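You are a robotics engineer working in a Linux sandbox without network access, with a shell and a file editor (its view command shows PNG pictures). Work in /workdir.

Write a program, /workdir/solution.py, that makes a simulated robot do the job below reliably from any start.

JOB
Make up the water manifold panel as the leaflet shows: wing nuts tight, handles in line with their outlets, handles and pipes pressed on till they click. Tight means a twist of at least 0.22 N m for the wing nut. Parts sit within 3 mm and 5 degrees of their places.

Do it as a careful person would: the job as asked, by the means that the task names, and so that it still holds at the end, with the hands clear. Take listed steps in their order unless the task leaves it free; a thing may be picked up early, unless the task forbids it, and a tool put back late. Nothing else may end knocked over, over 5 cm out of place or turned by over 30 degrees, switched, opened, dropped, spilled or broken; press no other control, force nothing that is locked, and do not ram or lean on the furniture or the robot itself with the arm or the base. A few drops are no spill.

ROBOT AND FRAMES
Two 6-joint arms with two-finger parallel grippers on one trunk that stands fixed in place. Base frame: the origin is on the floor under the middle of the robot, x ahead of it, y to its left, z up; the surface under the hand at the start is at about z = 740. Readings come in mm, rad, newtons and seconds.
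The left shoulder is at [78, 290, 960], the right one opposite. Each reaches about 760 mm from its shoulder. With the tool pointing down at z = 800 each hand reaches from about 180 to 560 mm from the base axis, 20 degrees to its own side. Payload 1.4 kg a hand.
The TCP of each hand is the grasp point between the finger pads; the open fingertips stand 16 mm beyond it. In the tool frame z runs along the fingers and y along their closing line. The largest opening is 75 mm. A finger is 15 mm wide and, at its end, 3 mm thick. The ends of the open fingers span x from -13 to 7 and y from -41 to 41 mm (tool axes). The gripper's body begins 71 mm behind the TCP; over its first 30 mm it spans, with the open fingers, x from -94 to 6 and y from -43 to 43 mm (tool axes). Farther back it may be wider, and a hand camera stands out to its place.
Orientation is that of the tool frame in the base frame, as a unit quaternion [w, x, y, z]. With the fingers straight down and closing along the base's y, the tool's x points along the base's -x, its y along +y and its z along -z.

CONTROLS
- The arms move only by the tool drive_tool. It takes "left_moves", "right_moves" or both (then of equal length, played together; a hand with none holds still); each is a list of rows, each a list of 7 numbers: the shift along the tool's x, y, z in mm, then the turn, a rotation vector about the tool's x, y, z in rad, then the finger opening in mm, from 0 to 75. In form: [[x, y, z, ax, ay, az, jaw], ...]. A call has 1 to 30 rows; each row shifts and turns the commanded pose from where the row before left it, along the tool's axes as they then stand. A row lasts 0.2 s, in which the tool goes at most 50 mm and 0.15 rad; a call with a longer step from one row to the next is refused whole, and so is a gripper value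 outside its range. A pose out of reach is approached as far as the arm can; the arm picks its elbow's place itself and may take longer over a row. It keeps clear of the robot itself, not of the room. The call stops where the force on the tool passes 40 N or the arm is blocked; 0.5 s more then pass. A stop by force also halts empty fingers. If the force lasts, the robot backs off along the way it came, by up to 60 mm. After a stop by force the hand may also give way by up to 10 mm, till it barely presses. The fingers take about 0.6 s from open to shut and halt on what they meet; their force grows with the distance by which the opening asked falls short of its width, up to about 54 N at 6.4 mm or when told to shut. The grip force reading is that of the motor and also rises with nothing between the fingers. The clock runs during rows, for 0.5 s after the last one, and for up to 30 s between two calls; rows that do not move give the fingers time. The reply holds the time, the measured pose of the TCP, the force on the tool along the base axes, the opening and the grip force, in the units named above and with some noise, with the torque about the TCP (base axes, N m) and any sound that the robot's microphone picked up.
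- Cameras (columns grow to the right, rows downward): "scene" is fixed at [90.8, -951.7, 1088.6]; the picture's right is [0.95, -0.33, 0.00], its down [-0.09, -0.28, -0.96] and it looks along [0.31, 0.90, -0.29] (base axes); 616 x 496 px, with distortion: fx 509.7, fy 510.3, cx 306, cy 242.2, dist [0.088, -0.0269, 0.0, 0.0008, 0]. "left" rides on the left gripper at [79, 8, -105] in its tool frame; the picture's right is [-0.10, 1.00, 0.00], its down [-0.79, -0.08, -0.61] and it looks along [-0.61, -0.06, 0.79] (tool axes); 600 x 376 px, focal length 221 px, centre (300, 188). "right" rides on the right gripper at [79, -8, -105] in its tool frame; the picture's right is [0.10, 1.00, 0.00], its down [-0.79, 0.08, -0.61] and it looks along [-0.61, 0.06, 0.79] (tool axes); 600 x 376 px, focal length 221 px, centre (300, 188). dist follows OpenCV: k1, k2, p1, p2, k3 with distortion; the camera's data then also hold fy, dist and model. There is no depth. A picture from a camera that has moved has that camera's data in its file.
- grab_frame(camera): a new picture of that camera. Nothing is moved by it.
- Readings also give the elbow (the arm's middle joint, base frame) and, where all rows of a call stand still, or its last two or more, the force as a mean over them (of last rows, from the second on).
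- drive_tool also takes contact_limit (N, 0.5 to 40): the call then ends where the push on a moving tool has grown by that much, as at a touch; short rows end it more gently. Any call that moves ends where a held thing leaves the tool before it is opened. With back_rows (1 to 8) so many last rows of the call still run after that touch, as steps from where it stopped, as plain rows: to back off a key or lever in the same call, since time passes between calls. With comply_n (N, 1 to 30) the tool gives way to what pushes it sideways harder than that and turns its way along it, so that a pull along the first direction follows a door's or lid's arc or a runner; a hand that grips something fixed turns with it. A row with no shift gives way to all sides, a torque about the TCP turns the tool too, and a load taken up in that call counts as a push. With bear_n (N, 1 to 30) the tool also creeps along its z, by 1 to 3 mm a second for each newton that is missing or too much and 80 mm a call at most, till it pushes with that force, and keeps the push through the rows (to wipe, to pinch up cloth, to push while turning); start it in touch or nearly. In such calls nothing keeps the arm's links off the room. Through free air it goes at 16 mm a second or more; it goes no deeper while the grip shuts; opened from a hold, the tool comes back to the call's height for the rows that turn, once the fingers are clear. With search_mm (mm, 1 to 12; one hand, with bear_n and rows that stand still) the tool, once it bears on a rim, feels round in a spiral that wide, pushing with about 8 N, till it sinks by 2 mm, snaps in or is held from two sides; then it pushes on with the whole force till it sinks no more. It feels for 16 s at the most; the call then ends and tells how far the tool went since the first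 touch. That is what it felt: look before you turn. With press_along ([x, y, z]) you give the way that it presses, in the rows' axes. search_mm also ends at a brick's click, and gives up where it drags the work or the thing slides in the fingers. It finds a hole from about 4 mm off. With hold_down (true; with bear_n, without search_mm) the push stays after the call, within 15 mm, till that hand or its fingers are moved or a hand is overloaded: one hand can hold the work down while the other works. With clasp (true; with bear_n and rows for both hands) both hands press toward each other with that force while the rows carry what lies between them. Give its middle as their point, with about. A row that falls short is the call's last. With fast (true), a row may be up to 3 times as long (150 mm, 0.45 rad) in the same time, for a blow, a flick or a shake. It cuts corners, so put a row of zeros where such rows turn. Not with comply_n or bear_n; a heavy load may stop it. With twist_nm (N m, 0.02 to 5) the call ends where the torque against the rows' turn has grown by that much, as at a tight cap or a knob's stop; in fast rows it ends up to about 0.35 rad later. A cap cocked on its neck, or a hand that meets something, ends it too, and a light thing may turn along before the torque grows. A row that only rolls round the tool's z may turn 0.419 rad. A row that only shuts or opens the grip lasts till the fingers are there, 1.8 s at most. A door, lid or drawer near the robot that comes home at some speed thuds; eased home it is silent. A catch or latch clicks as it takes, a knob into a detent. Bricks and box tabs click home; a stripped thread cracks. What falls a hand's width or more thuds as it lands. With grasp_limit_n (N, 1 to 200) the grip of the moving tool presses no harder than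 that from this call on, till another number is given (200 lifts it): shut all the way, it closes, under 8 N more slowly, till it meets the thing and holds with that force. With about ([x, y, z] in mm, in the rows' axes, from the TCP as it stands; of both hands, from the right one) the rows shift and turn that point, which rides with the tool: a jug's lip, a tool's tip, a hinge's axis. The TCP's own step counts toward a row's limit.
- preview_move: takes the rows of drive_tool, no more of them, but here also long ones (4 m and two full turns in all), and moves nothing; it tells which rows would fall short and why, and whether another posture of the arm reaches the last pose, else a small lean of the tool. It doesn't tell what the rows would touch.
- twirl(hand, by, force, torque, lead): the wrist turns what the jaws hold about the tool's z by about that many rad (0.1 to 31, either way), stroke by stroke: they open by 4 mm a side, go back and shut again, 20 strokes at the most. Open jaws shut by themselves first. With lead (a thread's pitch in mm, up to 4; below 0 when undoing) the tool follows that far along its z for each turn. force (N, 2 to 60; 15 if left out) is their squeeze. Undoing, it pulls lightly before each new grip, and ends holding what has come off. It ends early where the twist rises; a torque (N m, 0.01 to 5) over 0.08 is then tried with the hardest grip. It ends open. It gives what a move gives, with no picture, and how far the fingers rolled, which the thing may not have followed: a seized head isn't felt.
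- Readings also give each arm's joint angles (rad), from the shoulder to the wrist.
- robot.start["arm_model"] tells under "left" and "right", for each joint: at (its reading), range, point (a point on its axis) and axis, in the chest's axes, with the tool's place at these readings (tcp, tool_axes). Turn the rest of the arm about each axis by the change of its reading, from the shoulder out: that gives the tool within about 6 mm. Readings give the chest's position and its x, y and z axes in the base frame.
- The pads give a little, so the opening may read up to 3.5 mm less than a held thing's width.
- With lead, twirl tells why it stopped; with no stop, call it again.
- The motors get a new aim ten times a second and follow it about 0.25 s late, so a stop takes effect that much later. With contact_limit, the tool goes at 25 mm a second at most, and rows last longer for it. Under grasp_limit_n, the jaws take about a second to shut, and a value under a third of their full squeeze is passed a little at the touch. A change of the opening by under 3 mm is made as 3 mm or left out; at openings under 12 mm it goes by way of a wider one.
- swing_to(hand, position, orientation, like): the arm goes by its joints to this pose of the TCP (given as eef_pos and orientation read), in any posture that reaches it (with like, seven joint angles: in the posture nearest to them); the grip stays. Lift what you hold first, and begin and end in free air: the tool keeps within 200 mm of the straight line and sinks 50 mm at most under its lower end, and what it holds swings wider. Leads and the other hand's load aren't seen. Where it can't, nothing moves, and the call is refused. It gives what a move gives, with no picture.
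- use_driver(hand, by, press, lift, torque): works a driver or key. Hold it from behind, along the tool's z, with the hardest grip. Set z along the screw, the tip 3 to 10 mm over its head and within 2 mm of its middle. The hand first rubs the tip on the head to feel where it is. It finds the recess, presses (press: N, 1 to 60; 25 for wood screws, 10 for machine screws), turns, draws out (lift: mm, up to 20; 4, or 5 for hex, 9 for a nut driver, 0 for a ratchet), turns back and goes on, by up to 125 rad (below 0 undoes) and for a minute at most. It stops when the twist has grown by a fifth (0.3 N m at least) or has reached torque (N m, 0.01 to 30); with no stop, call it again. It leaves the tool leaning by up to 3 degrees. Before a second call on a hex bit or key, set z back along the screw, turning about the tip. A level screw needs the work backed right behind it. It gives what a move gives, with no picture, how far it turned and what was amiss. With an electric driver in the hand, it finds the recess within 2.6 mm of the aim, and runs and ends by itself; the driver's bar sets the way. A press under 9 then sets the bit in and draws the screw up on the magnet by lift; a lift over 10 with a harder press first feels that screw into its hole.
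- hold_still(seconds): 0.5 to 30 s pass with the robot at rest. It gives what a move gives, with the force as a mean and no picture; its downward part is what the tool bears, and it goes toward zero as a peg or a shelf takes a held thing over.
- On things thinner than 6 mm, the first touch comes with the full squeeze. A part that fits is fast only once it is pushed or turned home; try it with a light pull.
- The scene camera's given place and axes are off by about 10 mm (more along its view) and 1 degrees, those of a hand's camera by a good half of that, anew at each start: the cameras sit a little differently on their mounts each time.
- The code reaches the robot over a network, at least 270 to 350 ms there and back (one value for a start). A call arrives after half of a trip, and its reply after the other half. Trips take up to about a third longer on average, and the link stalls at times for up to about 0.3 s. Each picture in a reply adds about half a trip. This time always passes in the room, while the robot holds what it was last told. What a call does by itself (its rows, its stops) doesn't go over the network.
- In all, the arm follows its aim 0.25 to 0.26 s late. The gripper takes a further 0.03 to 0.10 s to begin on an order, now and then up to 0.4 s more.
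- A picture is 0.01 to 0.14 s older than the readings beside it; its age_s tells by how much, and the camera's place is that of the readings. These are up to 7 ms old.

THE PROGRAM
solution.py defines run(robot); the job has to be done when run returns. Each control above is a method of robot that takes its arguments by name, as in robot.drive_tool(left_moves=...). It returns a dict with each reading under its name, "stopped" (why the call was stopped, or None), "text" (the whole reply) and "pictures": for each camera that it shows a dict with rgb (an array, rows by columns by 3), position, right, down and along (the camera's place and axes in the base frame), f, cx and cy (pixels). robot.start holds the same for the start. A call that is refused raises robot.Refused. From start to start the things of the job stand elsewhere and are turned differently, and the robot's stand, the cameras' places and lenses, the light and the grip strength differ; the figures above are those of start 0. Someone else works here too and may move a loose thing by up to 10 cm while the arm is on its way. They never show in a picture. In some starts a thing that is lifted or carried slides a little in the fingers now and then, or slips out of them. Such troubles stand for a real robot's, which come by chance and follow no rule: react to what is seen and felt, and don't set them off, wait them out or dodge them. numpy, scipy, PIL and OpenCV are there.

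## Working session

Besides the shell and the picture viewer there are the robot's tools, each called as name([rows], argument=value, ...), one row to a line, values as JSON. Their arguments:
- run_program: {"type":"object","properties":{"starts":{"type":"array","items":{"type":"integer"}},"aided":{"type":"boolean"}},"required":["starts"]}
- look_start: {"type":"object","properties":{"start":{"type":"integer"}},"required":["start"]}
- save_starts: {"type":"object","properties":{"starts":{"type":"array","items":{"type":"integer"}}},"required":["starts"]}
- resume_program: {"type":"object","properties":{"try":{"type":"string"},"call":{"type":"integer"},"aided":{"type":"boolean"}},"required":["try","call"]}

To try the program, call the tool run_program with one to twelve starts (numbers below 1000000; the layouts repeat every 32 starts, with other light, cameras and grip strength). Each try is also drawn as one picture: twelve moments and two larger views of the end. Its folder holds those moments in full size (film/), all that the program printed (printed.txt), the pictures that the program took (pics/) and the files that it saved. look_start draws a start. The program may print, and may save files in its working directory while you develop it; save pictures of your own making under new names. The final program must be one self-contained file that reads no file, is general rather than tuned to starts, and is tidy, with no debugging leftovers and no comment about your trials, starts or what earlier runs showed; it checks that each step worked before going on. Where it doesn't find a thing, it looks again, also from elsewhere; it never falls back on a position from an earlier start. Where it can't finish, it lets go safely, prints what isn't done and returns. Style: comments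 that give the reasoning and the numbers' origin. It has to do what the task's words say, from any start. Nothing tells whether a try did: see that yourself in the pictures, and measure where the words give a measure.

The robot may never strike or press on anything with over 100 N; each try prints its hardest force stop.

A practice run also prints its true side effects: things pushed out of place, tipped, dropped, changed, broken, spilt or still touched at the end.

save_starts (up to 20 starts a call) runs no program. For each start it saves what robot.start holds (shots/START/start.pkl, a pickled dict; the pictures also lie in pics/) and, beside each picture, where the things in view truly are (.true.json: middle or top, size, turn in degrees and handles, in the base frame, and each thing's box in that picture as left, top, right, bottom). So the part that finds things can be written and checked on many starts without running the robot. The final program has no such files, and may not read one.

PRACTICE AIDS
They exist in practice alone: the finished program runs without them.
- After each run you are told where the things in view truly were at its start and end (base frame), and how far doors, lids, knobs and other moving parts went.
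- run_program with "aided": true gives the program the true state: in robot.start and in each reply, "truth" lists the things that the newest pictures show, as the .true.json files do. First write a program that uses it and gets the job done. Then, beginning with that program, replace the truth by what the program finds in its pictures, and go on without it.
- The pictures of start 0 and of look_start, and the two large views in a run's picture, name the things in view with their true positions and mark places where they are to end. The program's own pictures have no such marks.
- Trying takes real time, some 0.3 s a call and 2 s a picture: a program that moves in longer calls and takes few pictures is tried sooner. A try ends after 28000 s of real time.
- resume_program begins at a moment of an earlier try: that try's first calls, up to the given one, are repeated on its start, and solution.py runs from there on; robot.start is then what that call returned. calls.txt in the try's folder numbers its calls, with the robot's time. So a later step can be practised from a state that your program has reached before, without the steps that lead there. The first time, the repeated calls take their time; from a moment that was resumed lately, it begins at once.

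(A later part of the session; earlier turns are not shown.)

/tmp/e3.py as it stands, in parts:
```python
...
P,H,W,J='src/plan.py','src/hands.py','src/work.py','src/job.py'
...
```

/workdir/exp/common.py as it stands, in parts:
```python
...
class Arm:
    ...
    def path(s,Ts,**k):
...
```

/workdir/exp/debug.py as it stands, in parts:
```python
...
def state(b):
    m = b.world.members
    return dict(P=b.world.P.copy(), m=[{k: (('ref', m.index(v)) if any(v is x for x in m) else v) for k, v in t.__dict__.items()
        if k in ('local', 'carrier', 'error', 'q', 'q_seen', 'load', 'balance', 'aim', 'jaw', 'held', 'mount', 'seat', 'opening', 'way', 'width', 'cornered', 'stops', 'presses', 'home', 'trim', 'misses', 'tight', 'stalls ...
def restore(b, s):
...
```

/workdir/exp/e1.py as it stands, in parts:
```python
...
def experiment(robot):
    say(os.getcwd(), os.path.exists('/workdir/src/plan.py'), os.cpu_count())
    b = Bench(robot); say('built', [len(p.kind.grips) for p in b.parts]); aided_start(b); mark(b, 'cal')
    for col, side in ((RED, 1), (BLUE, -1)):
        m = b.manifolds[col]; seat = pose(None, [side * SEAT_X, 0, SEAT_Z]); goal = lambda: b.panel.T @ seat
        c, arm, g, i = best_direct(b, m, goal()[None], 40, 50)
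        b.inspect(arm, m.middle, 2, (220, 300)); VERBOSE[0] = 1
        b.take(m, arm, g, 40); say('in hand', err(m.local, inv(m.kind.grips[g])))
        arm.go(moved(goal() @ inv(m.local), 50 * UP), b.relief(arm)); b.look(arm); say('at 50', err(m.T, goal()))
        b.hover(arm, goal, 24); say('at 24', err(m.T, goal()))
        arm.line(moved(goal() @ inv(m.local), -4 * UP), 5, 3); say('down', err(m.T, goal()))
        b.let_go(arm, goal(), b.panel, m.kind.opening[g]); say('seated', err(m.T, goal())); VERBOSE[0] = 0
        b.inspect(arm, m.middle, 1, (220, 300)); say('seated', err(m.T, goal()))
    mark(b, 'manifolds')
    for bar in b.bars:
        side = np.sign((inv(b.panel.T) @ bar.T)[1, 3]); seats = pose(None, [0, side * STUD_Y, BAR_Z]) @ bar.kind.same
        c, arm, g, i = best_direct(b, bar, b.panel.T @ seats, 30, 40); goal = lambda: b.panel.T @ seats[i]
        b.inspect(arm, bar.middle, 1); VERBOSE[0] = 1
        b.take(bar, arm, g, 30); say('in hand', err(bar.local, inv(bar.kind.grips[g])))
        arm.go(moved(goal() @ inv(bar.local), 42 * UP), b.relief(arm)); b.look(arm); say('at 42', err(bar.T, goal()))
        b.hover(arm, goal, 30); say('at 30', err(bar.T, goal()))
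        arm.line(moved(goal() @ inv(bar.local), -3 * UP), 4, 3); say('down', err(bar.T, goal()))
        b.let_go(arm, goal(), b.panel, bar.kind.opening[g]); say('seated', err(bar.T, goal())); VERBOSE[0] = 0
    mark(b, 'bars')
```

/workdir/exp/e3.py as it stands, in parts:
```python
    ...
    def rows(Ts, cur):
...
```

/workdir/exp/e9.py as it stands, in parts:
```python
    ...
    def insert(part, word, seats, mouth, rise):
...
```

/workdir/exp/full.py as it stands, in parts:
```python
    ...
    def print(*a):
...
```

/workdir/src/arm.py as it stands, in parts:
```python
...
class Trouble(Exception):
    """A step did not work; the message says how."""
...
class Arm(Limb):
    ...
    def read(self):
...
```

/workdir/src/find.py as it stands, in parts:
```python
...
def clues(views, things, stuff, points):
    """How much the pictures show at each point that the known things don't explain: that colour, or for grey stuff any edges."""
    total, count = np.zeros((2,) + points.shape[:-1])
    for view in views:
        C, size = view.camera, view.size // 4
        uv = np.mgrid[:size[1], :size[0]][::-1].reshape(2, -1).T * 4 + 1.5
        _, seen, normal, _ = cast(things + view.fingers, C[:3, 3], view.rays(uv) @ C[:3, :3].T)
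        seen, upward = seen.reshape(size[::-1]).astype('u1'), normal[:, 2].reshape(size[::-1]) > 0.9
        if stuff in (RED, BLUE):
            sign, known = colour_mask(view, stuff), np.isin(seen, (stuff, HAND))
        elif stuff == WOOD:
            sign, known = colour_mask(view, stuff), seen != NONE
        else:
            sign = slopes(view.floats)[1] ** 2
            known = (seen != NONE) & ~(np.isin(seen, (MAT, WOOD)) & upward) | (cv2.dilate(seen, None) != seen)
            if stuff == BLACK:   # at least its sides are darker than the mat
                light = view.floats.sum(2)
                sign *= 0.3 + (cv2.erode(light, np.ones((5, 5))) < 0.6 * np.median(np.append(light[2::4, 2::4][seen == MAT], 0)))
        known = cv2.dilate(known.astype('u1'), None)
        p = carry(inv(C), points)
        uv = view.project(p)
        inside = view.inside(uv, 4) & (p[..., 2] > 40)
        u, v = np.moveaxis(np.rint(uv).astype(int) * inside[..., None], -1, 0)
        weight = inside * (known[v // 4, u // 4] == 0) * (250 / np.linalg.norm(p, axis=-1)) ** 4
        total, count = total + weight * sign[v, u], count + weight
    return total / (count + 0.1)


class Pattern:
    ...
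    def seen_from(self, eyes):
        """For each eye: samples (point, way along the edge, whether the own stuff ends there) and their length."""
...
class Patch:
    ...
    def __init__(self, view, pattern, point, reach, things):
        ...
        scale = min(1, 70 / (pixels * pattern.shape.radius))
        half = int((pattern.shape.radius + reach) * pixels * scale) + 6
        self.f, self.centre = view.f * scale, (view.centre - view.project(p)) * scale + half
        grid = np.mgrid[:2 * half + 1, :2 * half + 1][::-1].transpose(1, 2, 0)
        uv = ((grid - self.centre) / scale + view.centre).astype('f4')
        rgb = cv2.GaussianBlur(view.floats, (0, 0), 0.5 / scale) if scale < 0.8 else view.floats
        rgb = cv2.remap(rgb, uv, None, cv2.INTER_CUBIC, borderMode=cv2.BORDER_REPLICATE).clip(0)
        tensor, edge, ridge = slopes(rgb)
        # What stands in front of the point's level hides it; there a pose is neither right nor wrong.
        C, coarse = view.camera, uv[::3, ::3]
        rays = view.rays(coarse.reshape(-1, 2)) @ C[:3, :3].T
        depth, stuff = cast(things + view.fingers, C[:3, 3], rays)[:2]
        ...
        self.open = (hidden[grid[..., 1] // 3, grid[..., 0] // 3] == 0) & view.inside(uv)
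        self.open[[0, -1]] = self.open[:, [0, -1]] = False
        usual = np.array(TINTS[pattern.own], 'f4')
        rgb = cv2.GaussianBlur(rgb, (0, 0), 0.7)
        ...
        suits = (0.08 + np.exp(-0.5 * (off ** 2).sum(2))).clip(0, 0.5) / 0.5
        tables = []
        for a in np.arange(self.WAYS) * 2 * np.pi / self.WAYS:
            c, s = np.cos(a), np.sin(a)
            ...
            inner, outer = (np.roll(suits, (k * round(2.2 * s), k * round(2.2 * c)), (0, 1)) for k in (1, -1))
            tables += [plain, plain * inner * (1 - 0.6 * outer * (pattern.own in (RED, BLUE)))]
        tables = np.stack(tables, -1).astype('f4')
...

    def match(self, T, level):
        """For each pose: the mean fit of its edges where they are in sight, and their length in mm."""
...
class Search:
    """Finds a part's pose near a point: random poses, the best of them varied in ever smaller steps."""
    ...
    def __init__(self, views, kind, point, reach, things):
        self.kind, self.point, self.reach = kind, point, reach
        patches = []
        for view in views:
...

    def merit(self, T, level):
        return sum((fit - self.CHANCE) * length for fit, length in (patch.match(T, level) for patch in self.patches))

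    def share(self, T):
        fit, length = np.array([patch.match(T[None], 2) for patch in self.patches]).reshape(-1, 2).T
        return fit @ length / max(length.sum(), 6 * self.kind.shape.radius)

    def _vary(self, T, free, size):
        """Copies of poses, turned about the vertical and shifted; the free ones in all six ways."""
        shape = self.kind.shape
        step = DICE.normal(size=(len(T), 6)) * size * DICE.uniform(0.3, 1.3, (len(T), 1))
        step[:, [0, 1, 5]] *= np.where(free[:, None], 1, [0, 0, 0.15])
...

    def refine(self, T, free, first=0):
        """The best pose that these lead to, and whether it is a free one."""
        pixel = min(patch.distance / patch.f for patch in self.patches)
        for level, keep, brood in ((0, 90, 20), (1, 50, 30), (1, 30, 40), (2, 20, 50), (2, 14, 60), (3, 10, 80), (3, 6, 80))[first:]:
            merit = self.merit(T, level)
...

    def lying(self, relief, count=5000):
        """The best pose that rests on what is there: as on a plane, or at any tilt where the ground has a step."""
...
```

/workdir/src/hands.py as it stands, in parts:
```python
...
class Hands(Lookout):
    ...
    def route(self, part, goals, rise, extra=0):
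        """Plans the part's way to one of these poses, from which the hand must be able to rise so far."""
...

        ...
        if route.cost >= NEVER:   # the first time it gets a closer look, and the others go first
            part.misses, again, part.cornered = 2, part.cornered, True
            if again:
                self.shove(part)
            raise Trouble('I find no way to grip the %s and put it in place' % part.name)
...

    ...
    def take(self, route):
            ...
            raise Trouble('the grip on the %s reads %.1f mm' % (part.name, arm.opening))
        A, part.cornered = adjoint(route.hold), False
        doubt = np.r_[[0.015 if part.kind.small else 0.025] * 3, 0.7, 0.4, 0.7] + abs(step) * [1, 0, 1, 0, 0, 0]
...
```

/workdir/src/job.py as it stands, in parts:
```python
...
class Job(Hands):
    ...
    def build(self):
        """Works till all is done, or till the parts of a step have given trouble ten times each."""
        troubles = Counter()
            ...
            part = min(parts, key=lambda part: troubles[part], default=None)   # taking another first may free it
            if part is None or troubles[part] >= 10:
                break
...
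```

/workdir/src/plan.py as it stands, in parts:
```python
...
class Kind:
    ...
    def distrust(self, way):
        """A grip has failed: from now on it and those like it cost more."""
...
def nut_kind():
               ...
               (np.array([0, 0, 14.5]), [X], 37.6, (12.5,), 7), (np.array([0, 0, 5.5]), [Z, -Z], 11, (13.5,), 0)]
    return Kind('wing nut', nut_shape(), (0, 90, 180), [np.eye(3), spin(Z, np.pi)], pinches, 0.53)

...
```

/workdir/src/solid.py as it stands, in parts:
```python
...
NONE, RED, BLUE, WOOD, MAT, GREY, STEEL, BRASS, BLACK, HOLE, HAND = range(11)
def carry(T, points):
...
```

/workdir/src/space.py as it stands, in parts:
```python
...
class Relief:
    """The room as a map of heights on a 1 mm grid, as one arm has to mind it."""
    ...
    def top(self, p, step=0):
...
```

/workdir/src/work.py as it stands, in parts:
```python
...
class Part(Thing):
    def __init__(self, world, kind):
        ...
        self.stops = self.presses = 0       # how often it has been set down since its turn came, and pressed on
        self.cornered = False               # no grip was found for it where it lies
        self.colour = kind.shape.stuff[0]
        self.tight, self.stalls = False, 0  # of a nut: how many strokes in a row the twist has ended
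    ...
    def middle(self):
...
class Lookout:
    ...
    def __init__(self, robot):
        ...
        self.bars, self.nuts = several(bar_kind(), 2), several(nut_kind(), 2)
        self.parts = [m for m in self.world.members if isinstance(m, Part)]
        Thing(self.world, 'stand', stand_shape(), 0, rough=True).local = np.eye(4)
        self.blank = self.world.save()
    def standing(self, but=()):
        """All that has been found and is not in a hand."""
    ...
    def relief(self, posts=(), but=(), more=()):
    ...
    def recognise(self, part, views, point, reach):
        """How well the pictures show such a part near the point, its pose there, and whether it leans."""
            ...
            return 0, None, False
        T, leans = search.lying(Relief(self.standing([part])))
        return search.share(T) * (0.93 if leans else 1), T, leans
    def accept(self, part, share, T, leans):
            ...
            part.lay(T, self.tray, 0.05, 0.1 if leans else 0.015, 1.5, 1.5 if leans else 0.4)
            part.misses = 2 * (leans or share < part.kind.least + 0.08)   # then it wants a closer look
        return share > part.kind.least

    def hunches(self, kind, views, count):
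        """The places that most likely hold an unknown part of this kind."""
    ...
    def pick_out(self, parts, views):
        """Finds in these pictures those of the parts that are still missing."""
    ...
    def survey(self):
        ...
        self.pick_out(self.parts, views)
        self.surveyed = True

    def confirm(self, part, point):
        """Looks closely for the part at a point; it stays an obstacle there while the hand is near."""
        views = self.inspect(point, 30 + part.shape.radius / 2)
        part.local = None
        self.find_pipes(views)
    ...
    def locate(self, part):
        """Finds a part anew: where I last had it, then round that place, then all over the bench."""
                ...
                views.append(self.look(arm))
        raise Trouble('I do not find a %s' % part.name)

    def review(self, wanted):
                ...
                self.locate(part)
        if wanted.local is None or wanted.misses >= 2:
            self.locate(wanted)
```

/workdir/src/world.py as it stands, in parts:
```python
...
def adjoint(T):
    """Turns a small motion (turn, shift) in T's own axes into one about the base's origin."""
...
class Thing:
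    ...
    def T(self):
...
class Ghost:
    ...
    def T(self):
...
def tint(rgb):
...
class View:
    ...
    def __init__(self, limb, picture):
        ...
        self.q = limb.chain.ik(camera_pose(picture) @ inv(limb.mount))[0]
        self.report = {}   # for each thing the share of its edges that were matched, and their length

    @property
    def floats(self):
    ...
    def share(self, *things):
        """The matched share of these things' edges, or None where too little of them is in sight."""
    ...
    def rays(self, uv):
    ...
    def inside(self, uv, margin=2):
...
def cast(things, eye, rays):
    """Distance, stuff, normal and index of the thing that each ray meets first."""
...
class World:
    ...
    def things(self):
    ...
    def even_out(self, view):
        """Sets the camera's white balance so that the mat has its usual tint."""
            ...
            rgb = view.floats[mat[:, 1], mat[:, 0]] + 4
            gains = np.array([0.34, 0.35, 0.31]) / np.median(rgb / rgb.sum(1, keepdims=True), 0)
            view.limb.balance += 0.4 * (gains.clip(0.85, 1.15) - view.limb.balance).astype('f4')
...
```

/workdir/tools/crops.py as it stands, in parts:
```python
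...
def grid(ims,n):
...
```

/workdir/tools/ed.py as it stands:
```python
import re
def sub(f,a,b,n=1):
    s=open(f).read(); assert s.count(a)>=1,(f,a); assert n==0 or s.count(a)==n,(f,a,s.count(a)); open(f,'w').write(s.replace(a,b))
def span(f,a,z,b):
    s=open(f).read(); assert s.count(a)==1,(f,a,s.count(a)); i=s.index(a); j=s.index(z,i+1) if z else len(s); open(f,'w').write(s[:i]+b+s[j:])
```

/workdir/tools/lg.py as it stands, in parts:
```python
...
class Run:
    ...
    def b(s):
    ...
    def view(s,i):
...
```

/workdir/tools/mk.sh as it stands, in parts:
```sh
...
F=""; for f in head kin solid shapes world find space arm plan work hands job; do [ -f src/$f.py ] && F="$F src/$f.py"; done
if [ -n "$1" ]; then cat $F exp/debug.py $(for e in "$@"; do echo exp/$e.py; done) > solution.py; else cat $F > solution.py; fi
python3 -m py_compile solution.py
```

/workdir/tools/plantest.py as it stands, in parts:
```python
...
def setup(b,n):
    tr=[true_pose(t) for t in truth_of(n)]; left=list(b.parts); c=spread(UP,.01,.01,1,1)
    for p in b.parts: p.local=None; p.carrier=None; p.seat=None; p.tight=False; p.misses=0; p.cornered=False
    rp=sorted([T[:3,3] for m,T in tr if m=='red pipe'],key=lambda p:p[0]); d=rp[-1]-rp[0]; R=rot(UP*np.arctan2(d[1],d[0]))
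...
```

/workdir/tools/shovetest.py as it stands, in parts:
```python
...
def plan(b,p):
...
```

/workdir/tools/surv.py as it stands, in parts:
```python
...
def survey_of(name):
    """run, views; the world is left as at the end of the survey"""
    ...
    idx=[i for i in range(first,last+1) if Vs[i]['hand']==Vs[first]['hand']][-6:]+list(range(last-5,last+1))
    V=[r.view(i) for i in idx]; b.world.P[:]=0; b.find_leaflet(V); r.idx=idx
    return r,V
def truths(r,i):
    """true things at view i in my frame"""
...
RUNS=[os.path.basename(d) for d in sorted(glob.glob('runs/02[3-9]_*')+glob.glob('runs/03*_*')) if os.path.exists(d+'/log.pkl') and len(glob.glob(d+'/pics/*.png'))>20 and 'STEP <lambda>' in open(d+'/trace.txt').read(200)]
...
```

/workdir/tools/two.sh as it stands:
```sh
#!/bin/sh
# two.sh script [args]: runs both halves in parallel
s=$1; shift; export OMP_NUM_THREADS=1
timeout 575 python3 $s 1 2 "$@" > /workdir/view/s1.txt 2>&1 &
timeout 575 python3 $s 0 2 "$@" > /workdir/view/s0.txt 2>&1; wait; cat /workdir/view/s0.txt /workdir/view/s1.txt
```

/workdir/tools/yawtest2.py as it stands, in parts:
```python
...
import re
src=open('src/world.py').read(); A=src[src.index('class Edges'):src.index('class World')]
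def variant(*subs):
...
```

```bash
cd /workdir; cat > tools/tints.py <<'E'
exec(open("/workdir/tools/surv.py").read().split("if __na"+"me")[0])
for name in RUNS[int(sys.argv[1])::int(sys.argv[2])]:
    r=Run(name); b=r.b; S={k:[] for k in (RED,BLUE,BLACK,WOOD,'side','mat')}
    for i in range(24,min(len(r.L['views']),200),6):
        e=r.L['views'][i]; v=r.view(i); C=v.camera; things=b.world.things()
        good=[t for t in things if e['report'].get(b.world.members.index(t),(0,0))[0]>.62 and ('handle' in t.name or 'bar' in t.name or t is b.panel)]
        uv=np.mgrid[:v.size[1]:2,:v.size[0]:2][::-1].reshape(2,-1).T; d,st,nr,wh=cast(things,C[:3,3],v.rays(uv)@C[:3,:3].T); sh=(v.size[1]//2,v.size[0]//2)
        rgb=cv2.GaussianBlur(v.floats,(0,0),.7)[::2,::2]; st=st.reshape(sh); inner=cv2.erode(st.astype('u1'),None)==cv2.dilate(st.astype('u1'),None)
        if ((st==MAT)&inner).sum()<200: continue
        mat=np.median(rgb[(st==MAT)&inner].sum(1)); S['mat'].append([[mat]])
        ok=inner&np.isin(wh.reshape(sh),[things.index(t) for t in good if t is not b.panel])
        for k in (RED,BLUE,BLACK,WOOD):
            m=(ok if k!=WOOD else inner&(wh.reshape(sh)==things.index(b.panel)))&(st==k)
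            if m.sum()>20: S[k].append(np.c_[tint(rgb[m]*v.limb.balance),rgb[m].sum(1)/mat][np.random.choice(m.sum(),50)])
    f=lambda k,c,q=(5,50,95):' '.join('%.2f'%x for x in np.percentile(np.vstack(S[k])[:,c],q)) if S[k] else '-'
    print(name[1:3],name[9:],'red a',f(RED,0),'b',f(RED,1),'| blue a',f(BLUE,0,[50]),'b',f(BLUE,1),'| black',f(BLACK,2,(50,90,98)),'| wood',f(WOOD,0,[50]),f(WOOD,1,[50]),f(WOOD,2,(5,50)),'| mat',f('mat',0,(5,95)),flush=True)
E
sh tools/two.sh tools/tints.py | sort
```

```text
26 0 red a 0.14 0.40 0.53 b 0.08 0.27 0.37 | blue a -0.09 b -0.40 -0.30 -0.18 | black 0.42 0.98 2.14 | wood 0.09 0.18 0.38 1.22 | mat 183.97 263.79
26 13 red a 0.19 0.42 0.52 b 0.13 0.29 0.37 | blue a -0.09 b -0.37 -0.26 -0.17 | black 0.51 0.95 2.22 | wood 0.10 0.19 0.41 1.09 | mat 186.99 281.66
26 24 red a 0.30 0.38 0.52 b 0.21 0.26 0.38 | blue a -0.10 b -0.37 -0.30 -0.23 | black 0.48 1.06 1.29 | wood 0.10 0.19 0.51 1.34 | mat 150.52 234.73
26 28 red a 0.19 0.41 0.51 b 0.11 0.28 0.35 | blue a -0.08 b -0.37 -0.26 -0.10 | black 0.48 0.91 1.16 | wood 0.08 0.17 0.34 1.35 | mat 243.40 374.38
27 15 red a 0.13 0.38 0.52 b 0.08 0.26 0.36 | blue a -0.10 b -0.37 -0.30 -0.23 | black 0.32 0.98 1.39 | wood 0.09 0.17 0.31 1.06 | mat 236.41 315.71
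27 16 red a 0.20 0.43 0.52 b 0.13 0.29 0.36 | blue a -0.10 b -0.41 -0.29 -0.18 | black 0.47 0.73 1.09 | wood 0.09 0.18 0.43 1.17 | mat 184.53 285.98
27 24 red a 0.30 0.42 0.55 b 0.21 0.29 0.39 | blue a -0.11 b -0.41 -0.32 -0.22 | black 0.38 0.74 1.08 | wood 0.09 0.19 0.32 1.45 | mat 163.79 233.45
27 5 red a 0.26 0.38 0.47 b 0.17 0.25 0.32 | blue a -0.09 b -0.38 -0.27 -0.15 | black 0.45 0.82 1.12 | wood 0.09 0.18 0.40 1.23 | mat 233.48 291.63
28 24 red a 0.23 0.41 0.53 b 0.16 0.28 0.39 | blue a -0.08 b -0.36 -0.28 -0.15 | black 0.48 1.12 1.50 | wood 0.10 0.19 0.29 1.10 | mat 155.71 232.93
28 5 red a 0.25 0.40 0.52 b 0.15 0.26 0.35 | blue a -0.09 b -0.38 -0.29 -0.15 | black 0.55 0.99 1.53 | wood 0.09 0.18 0.48 1.31 | mat 228.90 306.07
28 6 red a 0.25 0.42 0.52 b 0.18 0.29 0.36 | blue a -0.10 b -0.39 -0.30 -0.12 | black 0.44 0.98 1.79 | wood 0.10 0.19 0.41 1.26 | mat 193.38 313.27
28 8 red a 0.22 0.39 0.48 b 0.14 0.27 0.33 | blue a -0.09 b -0.37 -0.29 -0.12 | black 0.38 0.95 1.33 | wood 0.09 0.18 0.35 1.10 | mat 212.55 327.48
29 19 red a 0.15 0.41 0.50 b 0.11 0.28 0.35 | blue a -0.10 b -0.37 -0.29 -0.19 | black 0.38 0.70 0.87 | wood 0.09 0.18 0.44 1.28 | mat 220.01 323.14
29 29 red a 0.27 0.41 0.51 b 0.19 0.28 0.35 | blue a -0.08 b -0.36 -0.26 -0.16 | black 0.45 0.89 1.35 | wood 0.09 0.18 0.42 1.23 | mat 195.08 285.57
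29 6 red a 0.22 0.37 0.50 b 0.15 0.27 0.35 | blue a -0.11 b -0.39 -0.31 -0.25 | black 0.30 0.84 0.99 | wood 0.08 0.18 0.75 1.88 | mat 155.64 318.83
29 8 red a 0.23 0.41 0.51 b 0.17 0.28 0.34 | blue a -0.10 b -0.38 -0.29 -0.13 | black 0.38 1.01 1.26 | wood 0.09 0.18 0.35 1.19 | mat 234.16 316.28
```

```bash
cd /workdir; grep -n "Search(\|\.lying(\|\.refine(" src/*.py exp/*.py | cut -c1-140; cat > /tmp/e.py <<'E'
import sys; sys.path.insert(0,'/workdir/tools')
from ed import *
sub('src/world.py',"""        self.report = {}   # for each thing the share of its edges that were matched, and their length
""","""        self.report = {}   # for each thing the share of its edges that were matched, and their length
        self.light = 250   # the sum of the mat's three colours; about this, where no mat is in sight
""")
sub('src/world.py',"""            gains = np.array""","""            view.light = np.median(rgb.sum(1))
            gains = np.array""")
sub('src/find.py',"""                light = view.floats.sum(2)
                sign *= 0.3 + (cv2.erode(light, np.ones((5, 5))) < 0.6 * np.median(np.append(light[2::4, 2::4][seen == MAT], 0)))
""","""                sign *= 0.3 + (cv2.erode(view.floats.sum(2), np.ones((5, 5))) < 0.6 * view.light)
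""")
span('src/find.py',"        # What stands in front of the point's level hides it","        self.open[[0, -1]]","""        # A pose is neither right nor wrong where something hides the point's level, or known things show edges or the own stuff.
        C, coarse = view.camera, uv[::3, ::3]
        rays = view.rays(coarse.reshape(-1, 2)) @ C[:3, :3].T
        depth, stuff, normal, _ = cast(things + view.fingers, C[:3, 3], rays)
        hidden = (np.minimum(depth, 1e4) * rays[:, 2] + C[2, 3] > point[2] + 4) & (depth < self.distance + 10)
        cell = ((grid + 1) // 3).clip(0, len(coarse) - 1) @ [1, len(coarse)]
        hidden, faces = (a.astype('u1')[cell] for a in (hidden | np.isin(stuff, (HAND, pattern.own)), 2 * stuff + (normal[:, 2] > 0.7)))
        known = cv2.dilate(hidden, None) | cv2.morphologyEx(faces, cv2.MORPH_GRADIENT, np.ones((4, 4)))
        self.open = (known == 0) & view.inside(uv)
""")
sub('src/find.py',"""        tables = []
        for a in np.arange(self.WAYS)""","""        if pattern.own == BLACK:   # even its shiny top is seldom much lighter than the mat
            suits *= np.interp(rgb.sum(2) / view.light, [1.2, 1.7], [1, 0.2])
        tables = []
        for a in np.arange(self.WAYS)""")
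sub('src/find.py',"(1 - 0.6 * outer * (pattern.own in (RED, BLUE)))","(1 - 0.6 * outer ** 2 * (pattern.own in (RED, BLUE)))")
sub('src/find.py',"""        self.kind, self.point, self.reach = kind, point, reach
""","""        self.kind, self.point, self.reach, self.relief = kind, point, reach, Relief(things)
""")
sub('src/find.py','''    def merit(self, T, level):
        return sum((fit - self.CHANCE) * length for fit, length in (patch.match(T, level) for patch in self.patches))
''','''    def rests(self, T):
        """From 0 to 1: how well each pose lies on what is there, neither hovering nor sunk in it."""
        shape = self.kind.shape
        outer, inner = (carry(T.astype('f4'), shape.middle + size * (shape.hull - shape.middle)) for size in (1, 0.6))
        hovers, sunk = (outer[..., 2] - self.relief.top(outer, 2)).min(1), (self.relief.top(inner) - inner[..., 2]).max(1)
        return 1 / (1 + (np.maximum(hovers - 2, sunk - 2).clip(0) / 4) ** 2)

    def merit(self, T, level):
        return self.rests(T) * sum((fit - self.CHANCE) * length for fit, length in (patch.match(T, level) for patch in self.patches))
''')
sub('src/find.py',"""        return fit @ length / max(""","""        return self.rests(T[None])[0] * fit @ length / max(""")
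sub('src/find.py',"def refine(self, T, free, first=0):","def refine(self, T, free):")
sub('src/find.py',"(3, 6, 80))[first:]:","(3, 6, 80)):")
sub('src/find.py',"def lying(self, relief, count=5000):","def lying(self, count=5000):")
sub('src/find.py',"""        shape = self.kind.shape
        xy = self.point""","""        shape, relief = self.kind.shape, self.relief
        xy = self.point""")
sub('src/work.py',"search.lying(Relief(self.standing([part])))","search.lying()")
sub('src/work.py',"""        self.parts = [m for m in self.world.members if isinstance(m, Part)]
""","""        # They are sought in this order: the faint edges of the bars stand out once all else is accounted for.
        self.parts = sum([*self.manifolds.values(), *self.pipes.values(), *self.handles.values(), self.nuts, self.bars], [])
""")
sub('tools/surv.py',"V=[r.view(i) for i in idx];","V=[(lambda v:(b.world.even_out(v),v)[1])(r.view(i)) for i in idx];")
E
python3 /tmp/e.py; grep -n "hull" src/solid.py; sh tools/two.sh tools/surv.py | sort
```

```text
src/find.py:228:        return self.refine(poses(R, np.c_[xy, z] - R @ shape.middle), free)
src/work.py:254:        search = Search(views, part.kind, point, reach, self.standing([part]))
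src/work.py:257:        T, leans = search.lying(Relief(self.standing([part])))
68:        self.hull = self.corners[ConvexHull(self.corners).vertices]
026_start0 23s m64 m61 h68 h63 h63 h59 h56 h54 n72 n65 b75 b72 |
026_start13 21s m63 m64 h67 h59 h47? h64 h62 h55? n74 n71 b66 b60 |
026_start24 23s m62 m62 h46 h43 h39? h65 h65 h61 n69 n69 b69 b62 |
026_start28 25s m59 m62 h65 h57 h50? h62 h60 h58 n61? n60? b78 b74 |
027_start15 24s m63 m65 h69 h67 h56 h62 h61 h58 n70 n66 b69 b67 |
027_start16 25s m68 m59 h72 h69 h56 h67 h60 h58 n70 n65 b68 b67 |
027_start24 25s m58 m61 h51 h49 h46 h71 h64 h63 n70 n64 b79 b68 |
027_start5 23s m62 m63 h67 h64 h46 h62 h62 h60 n74 n66 b74 b71 |
028_start24 24s m62 m58 h45 h44 h41? h69 h62 h60 n69 n67 b73 b69 |
028_start5 27s m61 m66 h65 h65 h41? h68 h63 h61 n71 n69 b70 b54? | FALSE clabar [ 532. -566.  764.]
028_start6 33s m65 m63 h71 h50 h43 h70 h64 h63 n72 n71 b71 b64 |
028_start8 31s m62 m66 h69 h59 h50 h65 h62 h61 n71 n64 b73 b61 |
029_start19 28s m61 m66 h60 h58 h44 h66 h65 h61 n67 b74 b62 | MISS winnut
029_start29 26s m63 m61 h69 h68 h61 h72 h67 h66 n69 n67 b72 b69 |
029_start6 24s m62 m61 h52 h49 h47 h65 h64 h56 n74 n74 b72 b67 |
029_start8 22s m64 m65 h67 h61 h48 h62 h58 h54 n73 n68 b66 b64 |
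```

```bash
cd /workdir; cat > tools/surv1.py <<'E'
exec(open("/workdir/tools/surv.py").read().split("if __na"+"me")[0])
ims=[]
for name,word in eval(sys.argv[1]):
    r,V=survey_of(name); b=r.b; T=truths(r,r.idx[-1]); b.pick_out(b.parts,V)
    for n,c,tilt in T:
        if word in n:
            part=min([p for p in b.parts if p.name==n],key=lambda p:50 if p.local is None else np.linalg.norm(p.middle-c))
            s=Search(V,part.kind,c,8+part.shape.radius/3,b.standing([part])); P,f=s.lying()
            print(name,n,c.round(),tilt,'->',carry(P,part.shape.middle[None])[0].round(),'%.2f'%s.share(P),'rests %.2f'%s.rests(P[None])[0],[('%.2f/%.0f'%(a[0],l[0]),round(p.distance)) for p in s.patches for a,l in [p.match(P[None],2)]])
            for p in s.patches:
                v=[v for v in V if np.allclose(inv(v.camera),p.from_base)][0]; g=np.mgrid[:len(p.open),:len(p.open)][::-1].transpose(1,2,0)
                im=cv2.remap(v.rgb[...,::-1].copy(),((g-p.centre)*v.f/p.f+v.centre).astype('f4'),None,cv2.INTER_CUBIC); im=np.where(p.open[...,None],im,im*.6+[0,60,0]).astype('u1'); z=200/len(im); im=cv2.resize(im,(200,200),interpolation=cv2.INTER_CUBIC)
                A=p.from_base@P; rows,_=p.pattern.seen_from(inv(A)[None,:3,3]); q=carry(A,rows[0,:,:3]); 
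                for u in q[:,:2]/q[:,2:]*p.f+p.centre: cv2.circle(im,tuple(((u+.5)*z).astype(int)),0,(0,255,255),-1)
                ims.append(im[::-1,::-1].copy())
cv2.imwrite('view/a.png',grid(ims,6))
E
OMP_NUM_THREADS=1 python3 tools/surv1.py "[('029_start19','nut'),('028_start24','red handle'),('026_start28','nut')]"
```

```text
029_start19 wing nut [ 340. -414.  761.] 90 -> [ 339. -415.  762.] 0.55 rests 1.00 [('0.56/115', 273), ('0.60/110', 338), ('0.50/91', 384)]
029_start19 wing nut [352. 324. 764.] 0 -> [352. 325. 764.] 0.66 rests 1.00 [('0.68/149', 265), ('0.67/133', 271), ('0.64/126', 336)]
028_start24 red handle [ 354. -155.  749.] 0 -> [ 353. -154.  748.] 0.44 rests 1.00 [('0.43/167', 267), ('0.45/166', 353), ('0.00/0', 374)]
028_start24 red handle [ 347. -549.  749.] 0 -> [ 347. -550.  748.] 0.41 rests 1.00 [('0.40/223', 266), ('0.44/184', 321), ('0.38/160', 447)]
028_start24 red handle [ 349. -296.  748.] 87 -> [ 348. -297.  749.] 0.45 rests 1.00 [('0.40/125', 290), ('0.49/193', 327), ('0.44/189', 389)]
026_start28 wing nut [ 412. -445.  764.] 0 -> [ 413. -444.  764.] 0.60 rests 1.00 [('0.65/149', 257), ('0.53/134', 341), ('0.62/112', 356)]
026_start28 wing nut [398. 245. 761.] 90 -> [398. 245. 763.] 0.61 rests 1.00 [('0.73/165', 265), ('0.60/141', 277), ('0.47/129', 346)]
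```

View /workdir/view/a.png

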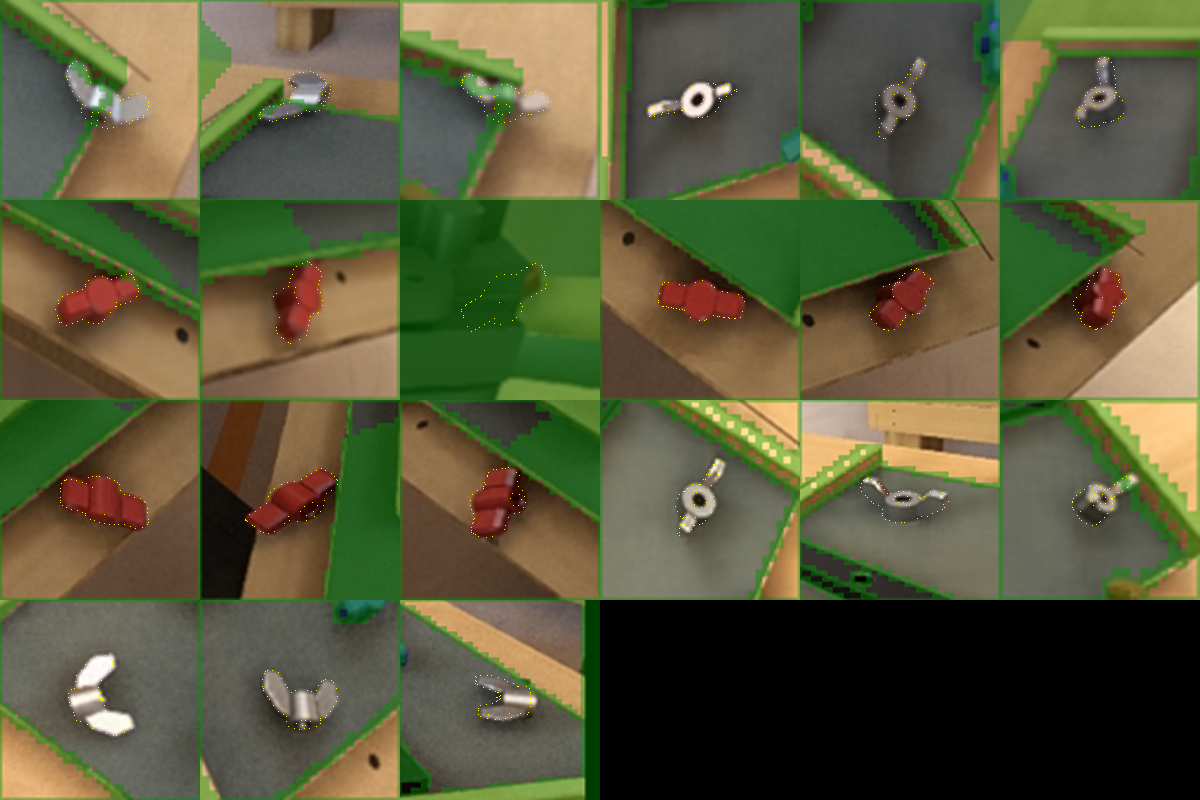

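```bash
cd /workdir; cat > tools/phantom.py <<'E'
exec(open("/workdir/tools/surv.py").read().split("if __na"+"me")[0])
def extra(b,V,count):
    out=[]
    for kind in (b.handles[RED][0].kind,b.handles[BLUE][0].kind,b.nuts[0].kind,b.bars[0].kind):
        class P: pass
        p=P(); p.kind=kind; f=[b.recognise(p,V,pt,8+kind.shape.radius/3) for pt in b.hunches(kind,V,count)]
        if f:
            s,T,_=max(f,key=lambda x:x[0]); out.append('%s%.0f'%(kind.name[0],100*s)+('@%s'%carry(inv(b.tray.T)@T,kind.shape.middle[None])[0].round().astype(int).tolist() if s>kind.least-.05 else ''))
    return ' '.join(out)
for name in RUNS[int(sys.argv[1])::int(sys.argv[2])]:
    r,V=survey_of(name); b=r.b; b.pick_out(b.parts,V); o=extra(b,V,4); n=len(r.L['views'])
    V=[(lambda v:(b.world.even_out(v),v)[1])(r.view(i)) for i in range(n-30,n-2,7)]
    print(name[1:3],name[9:],o,'| late',extra(b,V,3),flush=True)
E
sh tools/two.sh tools/phantom.py | sort
```

```text
26 0 r23 b24 w27 c29 | late r44@[7, -339, 33] b36@[-28, 52, 65] w47 c27
26 13 r16 b41@[-176, -19, 14] w27 c37 | late r40@[114, -389, 22] b8 w38 c27
26 24 r14 b50@[-36, 183, 44] w33 c41 | late b14 w37 c25
26 28 r12 b38@[119, 316, 8] w36 c32 | late r26 b12 w26 c29
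27 15 r47@[18, -309, 21] b30 w31 c33 | late r22 b40@[82, 334, 28] w40 c25
27 16 r38@[-18, -251, 61] b15 w29 c44@[-222, 202, 97] | late r31@[31, 99, 74] b30@[-12, 114, 72] w34 c40
27 24 r5 b10 w21 c35 | late r10 b10 w29 c40
27 5 r23 b12 w33 c32 | late r1 b20 w42 c42
28 24 r24 b15 w30 c30 | late r25 b47@[118, 371, 38] w32 c37
28 5 r41@[-190, -178, -6] b38@[111, 361, 92] w46 c53@[-102, -380, 17] | late r41@[-96, 10, 82] w45 c43@[-210, 46, -8]
28 6 r37@[-25, -246, 57] b0 w36 c40 | late r38@[82, -47, 152] b32@[144, 320, 33] w31 c60@[-211, -7, -3]
28 8 r17 b0 w31 c27 | late r6 b44@[34, 338, 36] w32 c26
29 19 r26 b21 w54@[-161, -384, 7] c41 | late r26 b37@[142, 309, 9] w30 c43@[-214, 396, -9]
29 29 r29 b10 w29 c29 | late r19 b45@[-101, 6, 153] w31 c36
29 6 r18 b55@[43, 217, 51] w35 c32 | late r61@[-73, -300, 10] w41 c59@[-200, -149, 6]
29 8 r25 b16 w33 c32 | late r22 b36@[58, -255, 8] w27 c35
```

```bash
cd /workdir; cat > /tmp/e.py <<'E'
import sys; sys.path.insert(0,'/workdir/tools')
from ed import *
sub('src/find.py',"""        return self.rests(T[None])[0] * fit @ length / max(length.sum(), 6 * self.kind.shape.radius)""",
"""        return self.rests(T[None])[0] * fit @ length / max(length.sum(), 110 + 4 * self.kind.shape.radius)   # a glimpse proves little""")
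sub('src/plan.py',"pinches, 0.53)","pinches, 0.5)")
sub('src/work.py',"""        self.cornered = False               # no grip was found for it where it lies
""","""        self.baulks = 0                     # how often in a row it could not be taken up
        self.decoys = []                    # places where something else may have passed for it
""")
sub('src/work.py',"""        T, leans = search.lying()
        return search.share(T) * (0.93 if leans else 1), T, leans
""","""        T, leans = search.lying()
        if any(np.linalg.norm(carry(T, part.shape.middle[None]) - decoy) < part.shape.radius + 10 for decoy in part.decoys):
            return 0, None, False
        return search.share(T) * (0.93 if leans else 1), T, leans
""")
sub('src/work.py',"""        self.surveyed = True
""","""        self.surveyed = True
        for part in self.parts:   # sought now, so that nothing is set down on it
            with suppress(Trouble):
                if part.local is None:
                    self.locate(part)
""")
sub('src/work.py',"""        raise Trouble('I do not find a %s' % part.name)
""","""        part.decoys.clear()
        raise Trouble('I do not find a %s' % part.name)
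""")
sub('src/work.py',"""        if wanted.local is None or wanted.misses >= 2:
""","""        if wanted.local is not None and wanted.baulks >= 4:
            wanted.decoys.append(wanted.middle)
            wanted.local, wanted.baulks = None, 0
        if wanted.local is None or wanted.misses >= 2:
""")
sub('src/hands.py',"""            part.misses, again, part.cornered = 2, part.cornered, True
            if again:
""","""            part.misses, part.baulks = 2, part.baulks + 1
            if part.baulks > 1:
""")
sub('src/hands.py',"A, part.cornered = adjoint(route.hold), False","A, part.baulks = adjoint(route.hold), 0")
sub('src/hands.py',"""        part.misses = 2
        part.kind.distrust(part.way)
        alone""","""        part.misses, part.baulks = 2, part.baulks + 1
        part.kind.distrust(part.way)
        alone""")
sub('src/job.py',"given trouble ten times each","given trouble 15 times each")
sub('src/job.py',"troubles[part] >= 10","troubles[part] >= 15")
sub('exp/debug.py',"'cornered'","'baulks'")
sub('tools/phantom.py',"p.kind=kind;","p.kind=kind; p.decoys=[]; p.shape=kind.shape;")
E
python3 /tmp/e.py; grep -n cornered src/*.py tools/*.py | cut -c1-100; sed -i 's/p.cornered=False/p.baulks=0/' tools/plantest.py; for r in 19 29 8; do echo == $r; grep -n "PRINT" runs/029_start$r/trace.txt | cut -c1-120; grep -c leant runs/029_start$r/trace.txt; done; sed -n 125,258p runs/029_start6/trace.txt | grep -c "search red"
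```

```text
src/plan.py:171:    """The cost, first pose and shift of the best push of the shut fingers that take
tools/plantest.py:21:    for p in b.parts: p.local=None; p.carrier=None; p.seat=None; p.tight=False;
== 19
304:[469 1378s] PRINT Trouble: the wing nut slipped out of the fingers
384:[542 1590s] PRINT Trouble: the wing nut is not where I thought
409:[571 1648s] PRINT Trouble: the wing nut is not right on its seat
751:[1090 3332s] PRINT Trouble: the red pipe lies otherwise than I planned for
898:[1267 3918s] PRINT The panel is made up.
899:[1267 3918s] PRINT calls 1267 secs 3918 cpu 453
0
== 29
47:[85 182s] PRINT Trouble: the hot manifold slipped out of the fingers
440:[846 2449s] PRINT Trouble: the blue handle is not where I thought
848:[1350 4115s] PRINT Trouble: the blue pipe does not go onto its seat
924:[1445 4433s] PRINT The panel is made up.
925:[1445 4433s] PRINT calls 1445 secs 4433 cpu 351
0
== 8
155:[206 547s] PRINT Trouble: the clamp bar has turned in the fingers too far to be put in place
817:[1354 4276s] PRINT Trouble: the blue pipe is not where I thought
859:[1408 4451s] PRINT The panel is made up.
860:[1408 4451s] PRINT calls 1408 secs 4451 cpu 371
0
53
```

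```bash
cd /workdir; sh tools/two.sh tools/surv.py | sort | grep -v "|$"; cat tools/summ.py | head -20
```

```text
029_start19 35s m61 m66 h60 h58 h44 h66 h65 h61 n67 b74 b62 | MISS winnut
import glob,re,sys
for d in sorted(glob.glob('runs/%s*'%sys.argv[1])):
    print(d); cur=None
    def out():
        if cur and cur['route']: print(' ',cur['n'],cur['name'],'|'.join(cur['route']),'downs',cur['down'],'push',cur['push'],*cur['end'],'%ds'%(t-cur['t']))
    for l in open(d+'/trace.txt'):
        m=re.match(r'\[(\d+) (\d+)s\] (.*)',l)
        if not m: continue
        n,t,s=int(m[1]),int(m[2]),m[3]
        if s.startswith('STEP'): out(); cur=dict(n=n,t=t,name=''.join(w[:3] for w in s.split()[2:]),route=[],down=0,push='',end=[])
        elif s.startswith('ROUTE'):
            r=re.search(r'tilt (\d+) cost (\S+) (\w)\w+ w (\d+)\S+ d (\d+)\S* lean \[ *(\S+)\. +(\S+)\.\]',s); cur['route'].append('t%s c%s %s w%s d%s %s>%s'%r.groups())
        elif s.startswith(' down') and ' t' in s: cur['down']+=1
        elif s.startswith(' press'):
            r=re.search(r'push (\S+) F \[(.*)\]',s); F=eval(r[2]); cur['push']='%s/F%.0f,%.0f'%(r[1],F[2],(F[0]**2+F[1]**2)**.5)
        elif s.startswith(('HOME','SEEN')): cur['end'].append(re.sub(r'.*(y\S+) (?:true-est.*yaw (\S+) .*|true\?)',r'\1(\2)',s)[:14])
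        elif s.startswith('PRINT') and cur: cur['end'].append(s[6:70])
    out()
```

```bash
cd /workdir; ls; wc -l src/*.py; cat tools/mk.sh; ls runs | tail -12
```

```text
D.pkl
__pycache__
bak
exp
par.pkl
pics
runs
shots
solution.py
src
start0
tools
view
   269 src/arm.py
   238 src/find.py
   258 src/hands.py
    12 src/head.py
   303 src/job.py
   100 src/kin.py
   256 src/plan.py
   115 src/shapes.py
   101 src/solid.py
    91 src/space.py
   379 src/work.py
   457 src/world.py
  2579 total
#!/bin/sh
# mk.sh [experiment]: builds solution.py (with the development hooks if an experiment is named)
cd /workdir
F=""; for f in head kin solid shapes world find space arm plan work hands job; do [ -f src/$f.py ] && F="$F src/$f.py"; done
if [ -n "$1" ]; then cat $F exp/debug.py $(for e in "$@"; do echo exp/$e.py; done) > solution.py; else cat $F > solution.py; fi
python3 -m py_compile solution.py
027_start15
027_start16
027_start24
027_start5
028_start24
028_start5
028_start6
028_start8
029_start19
029_start29
029_start6
029_start8
```

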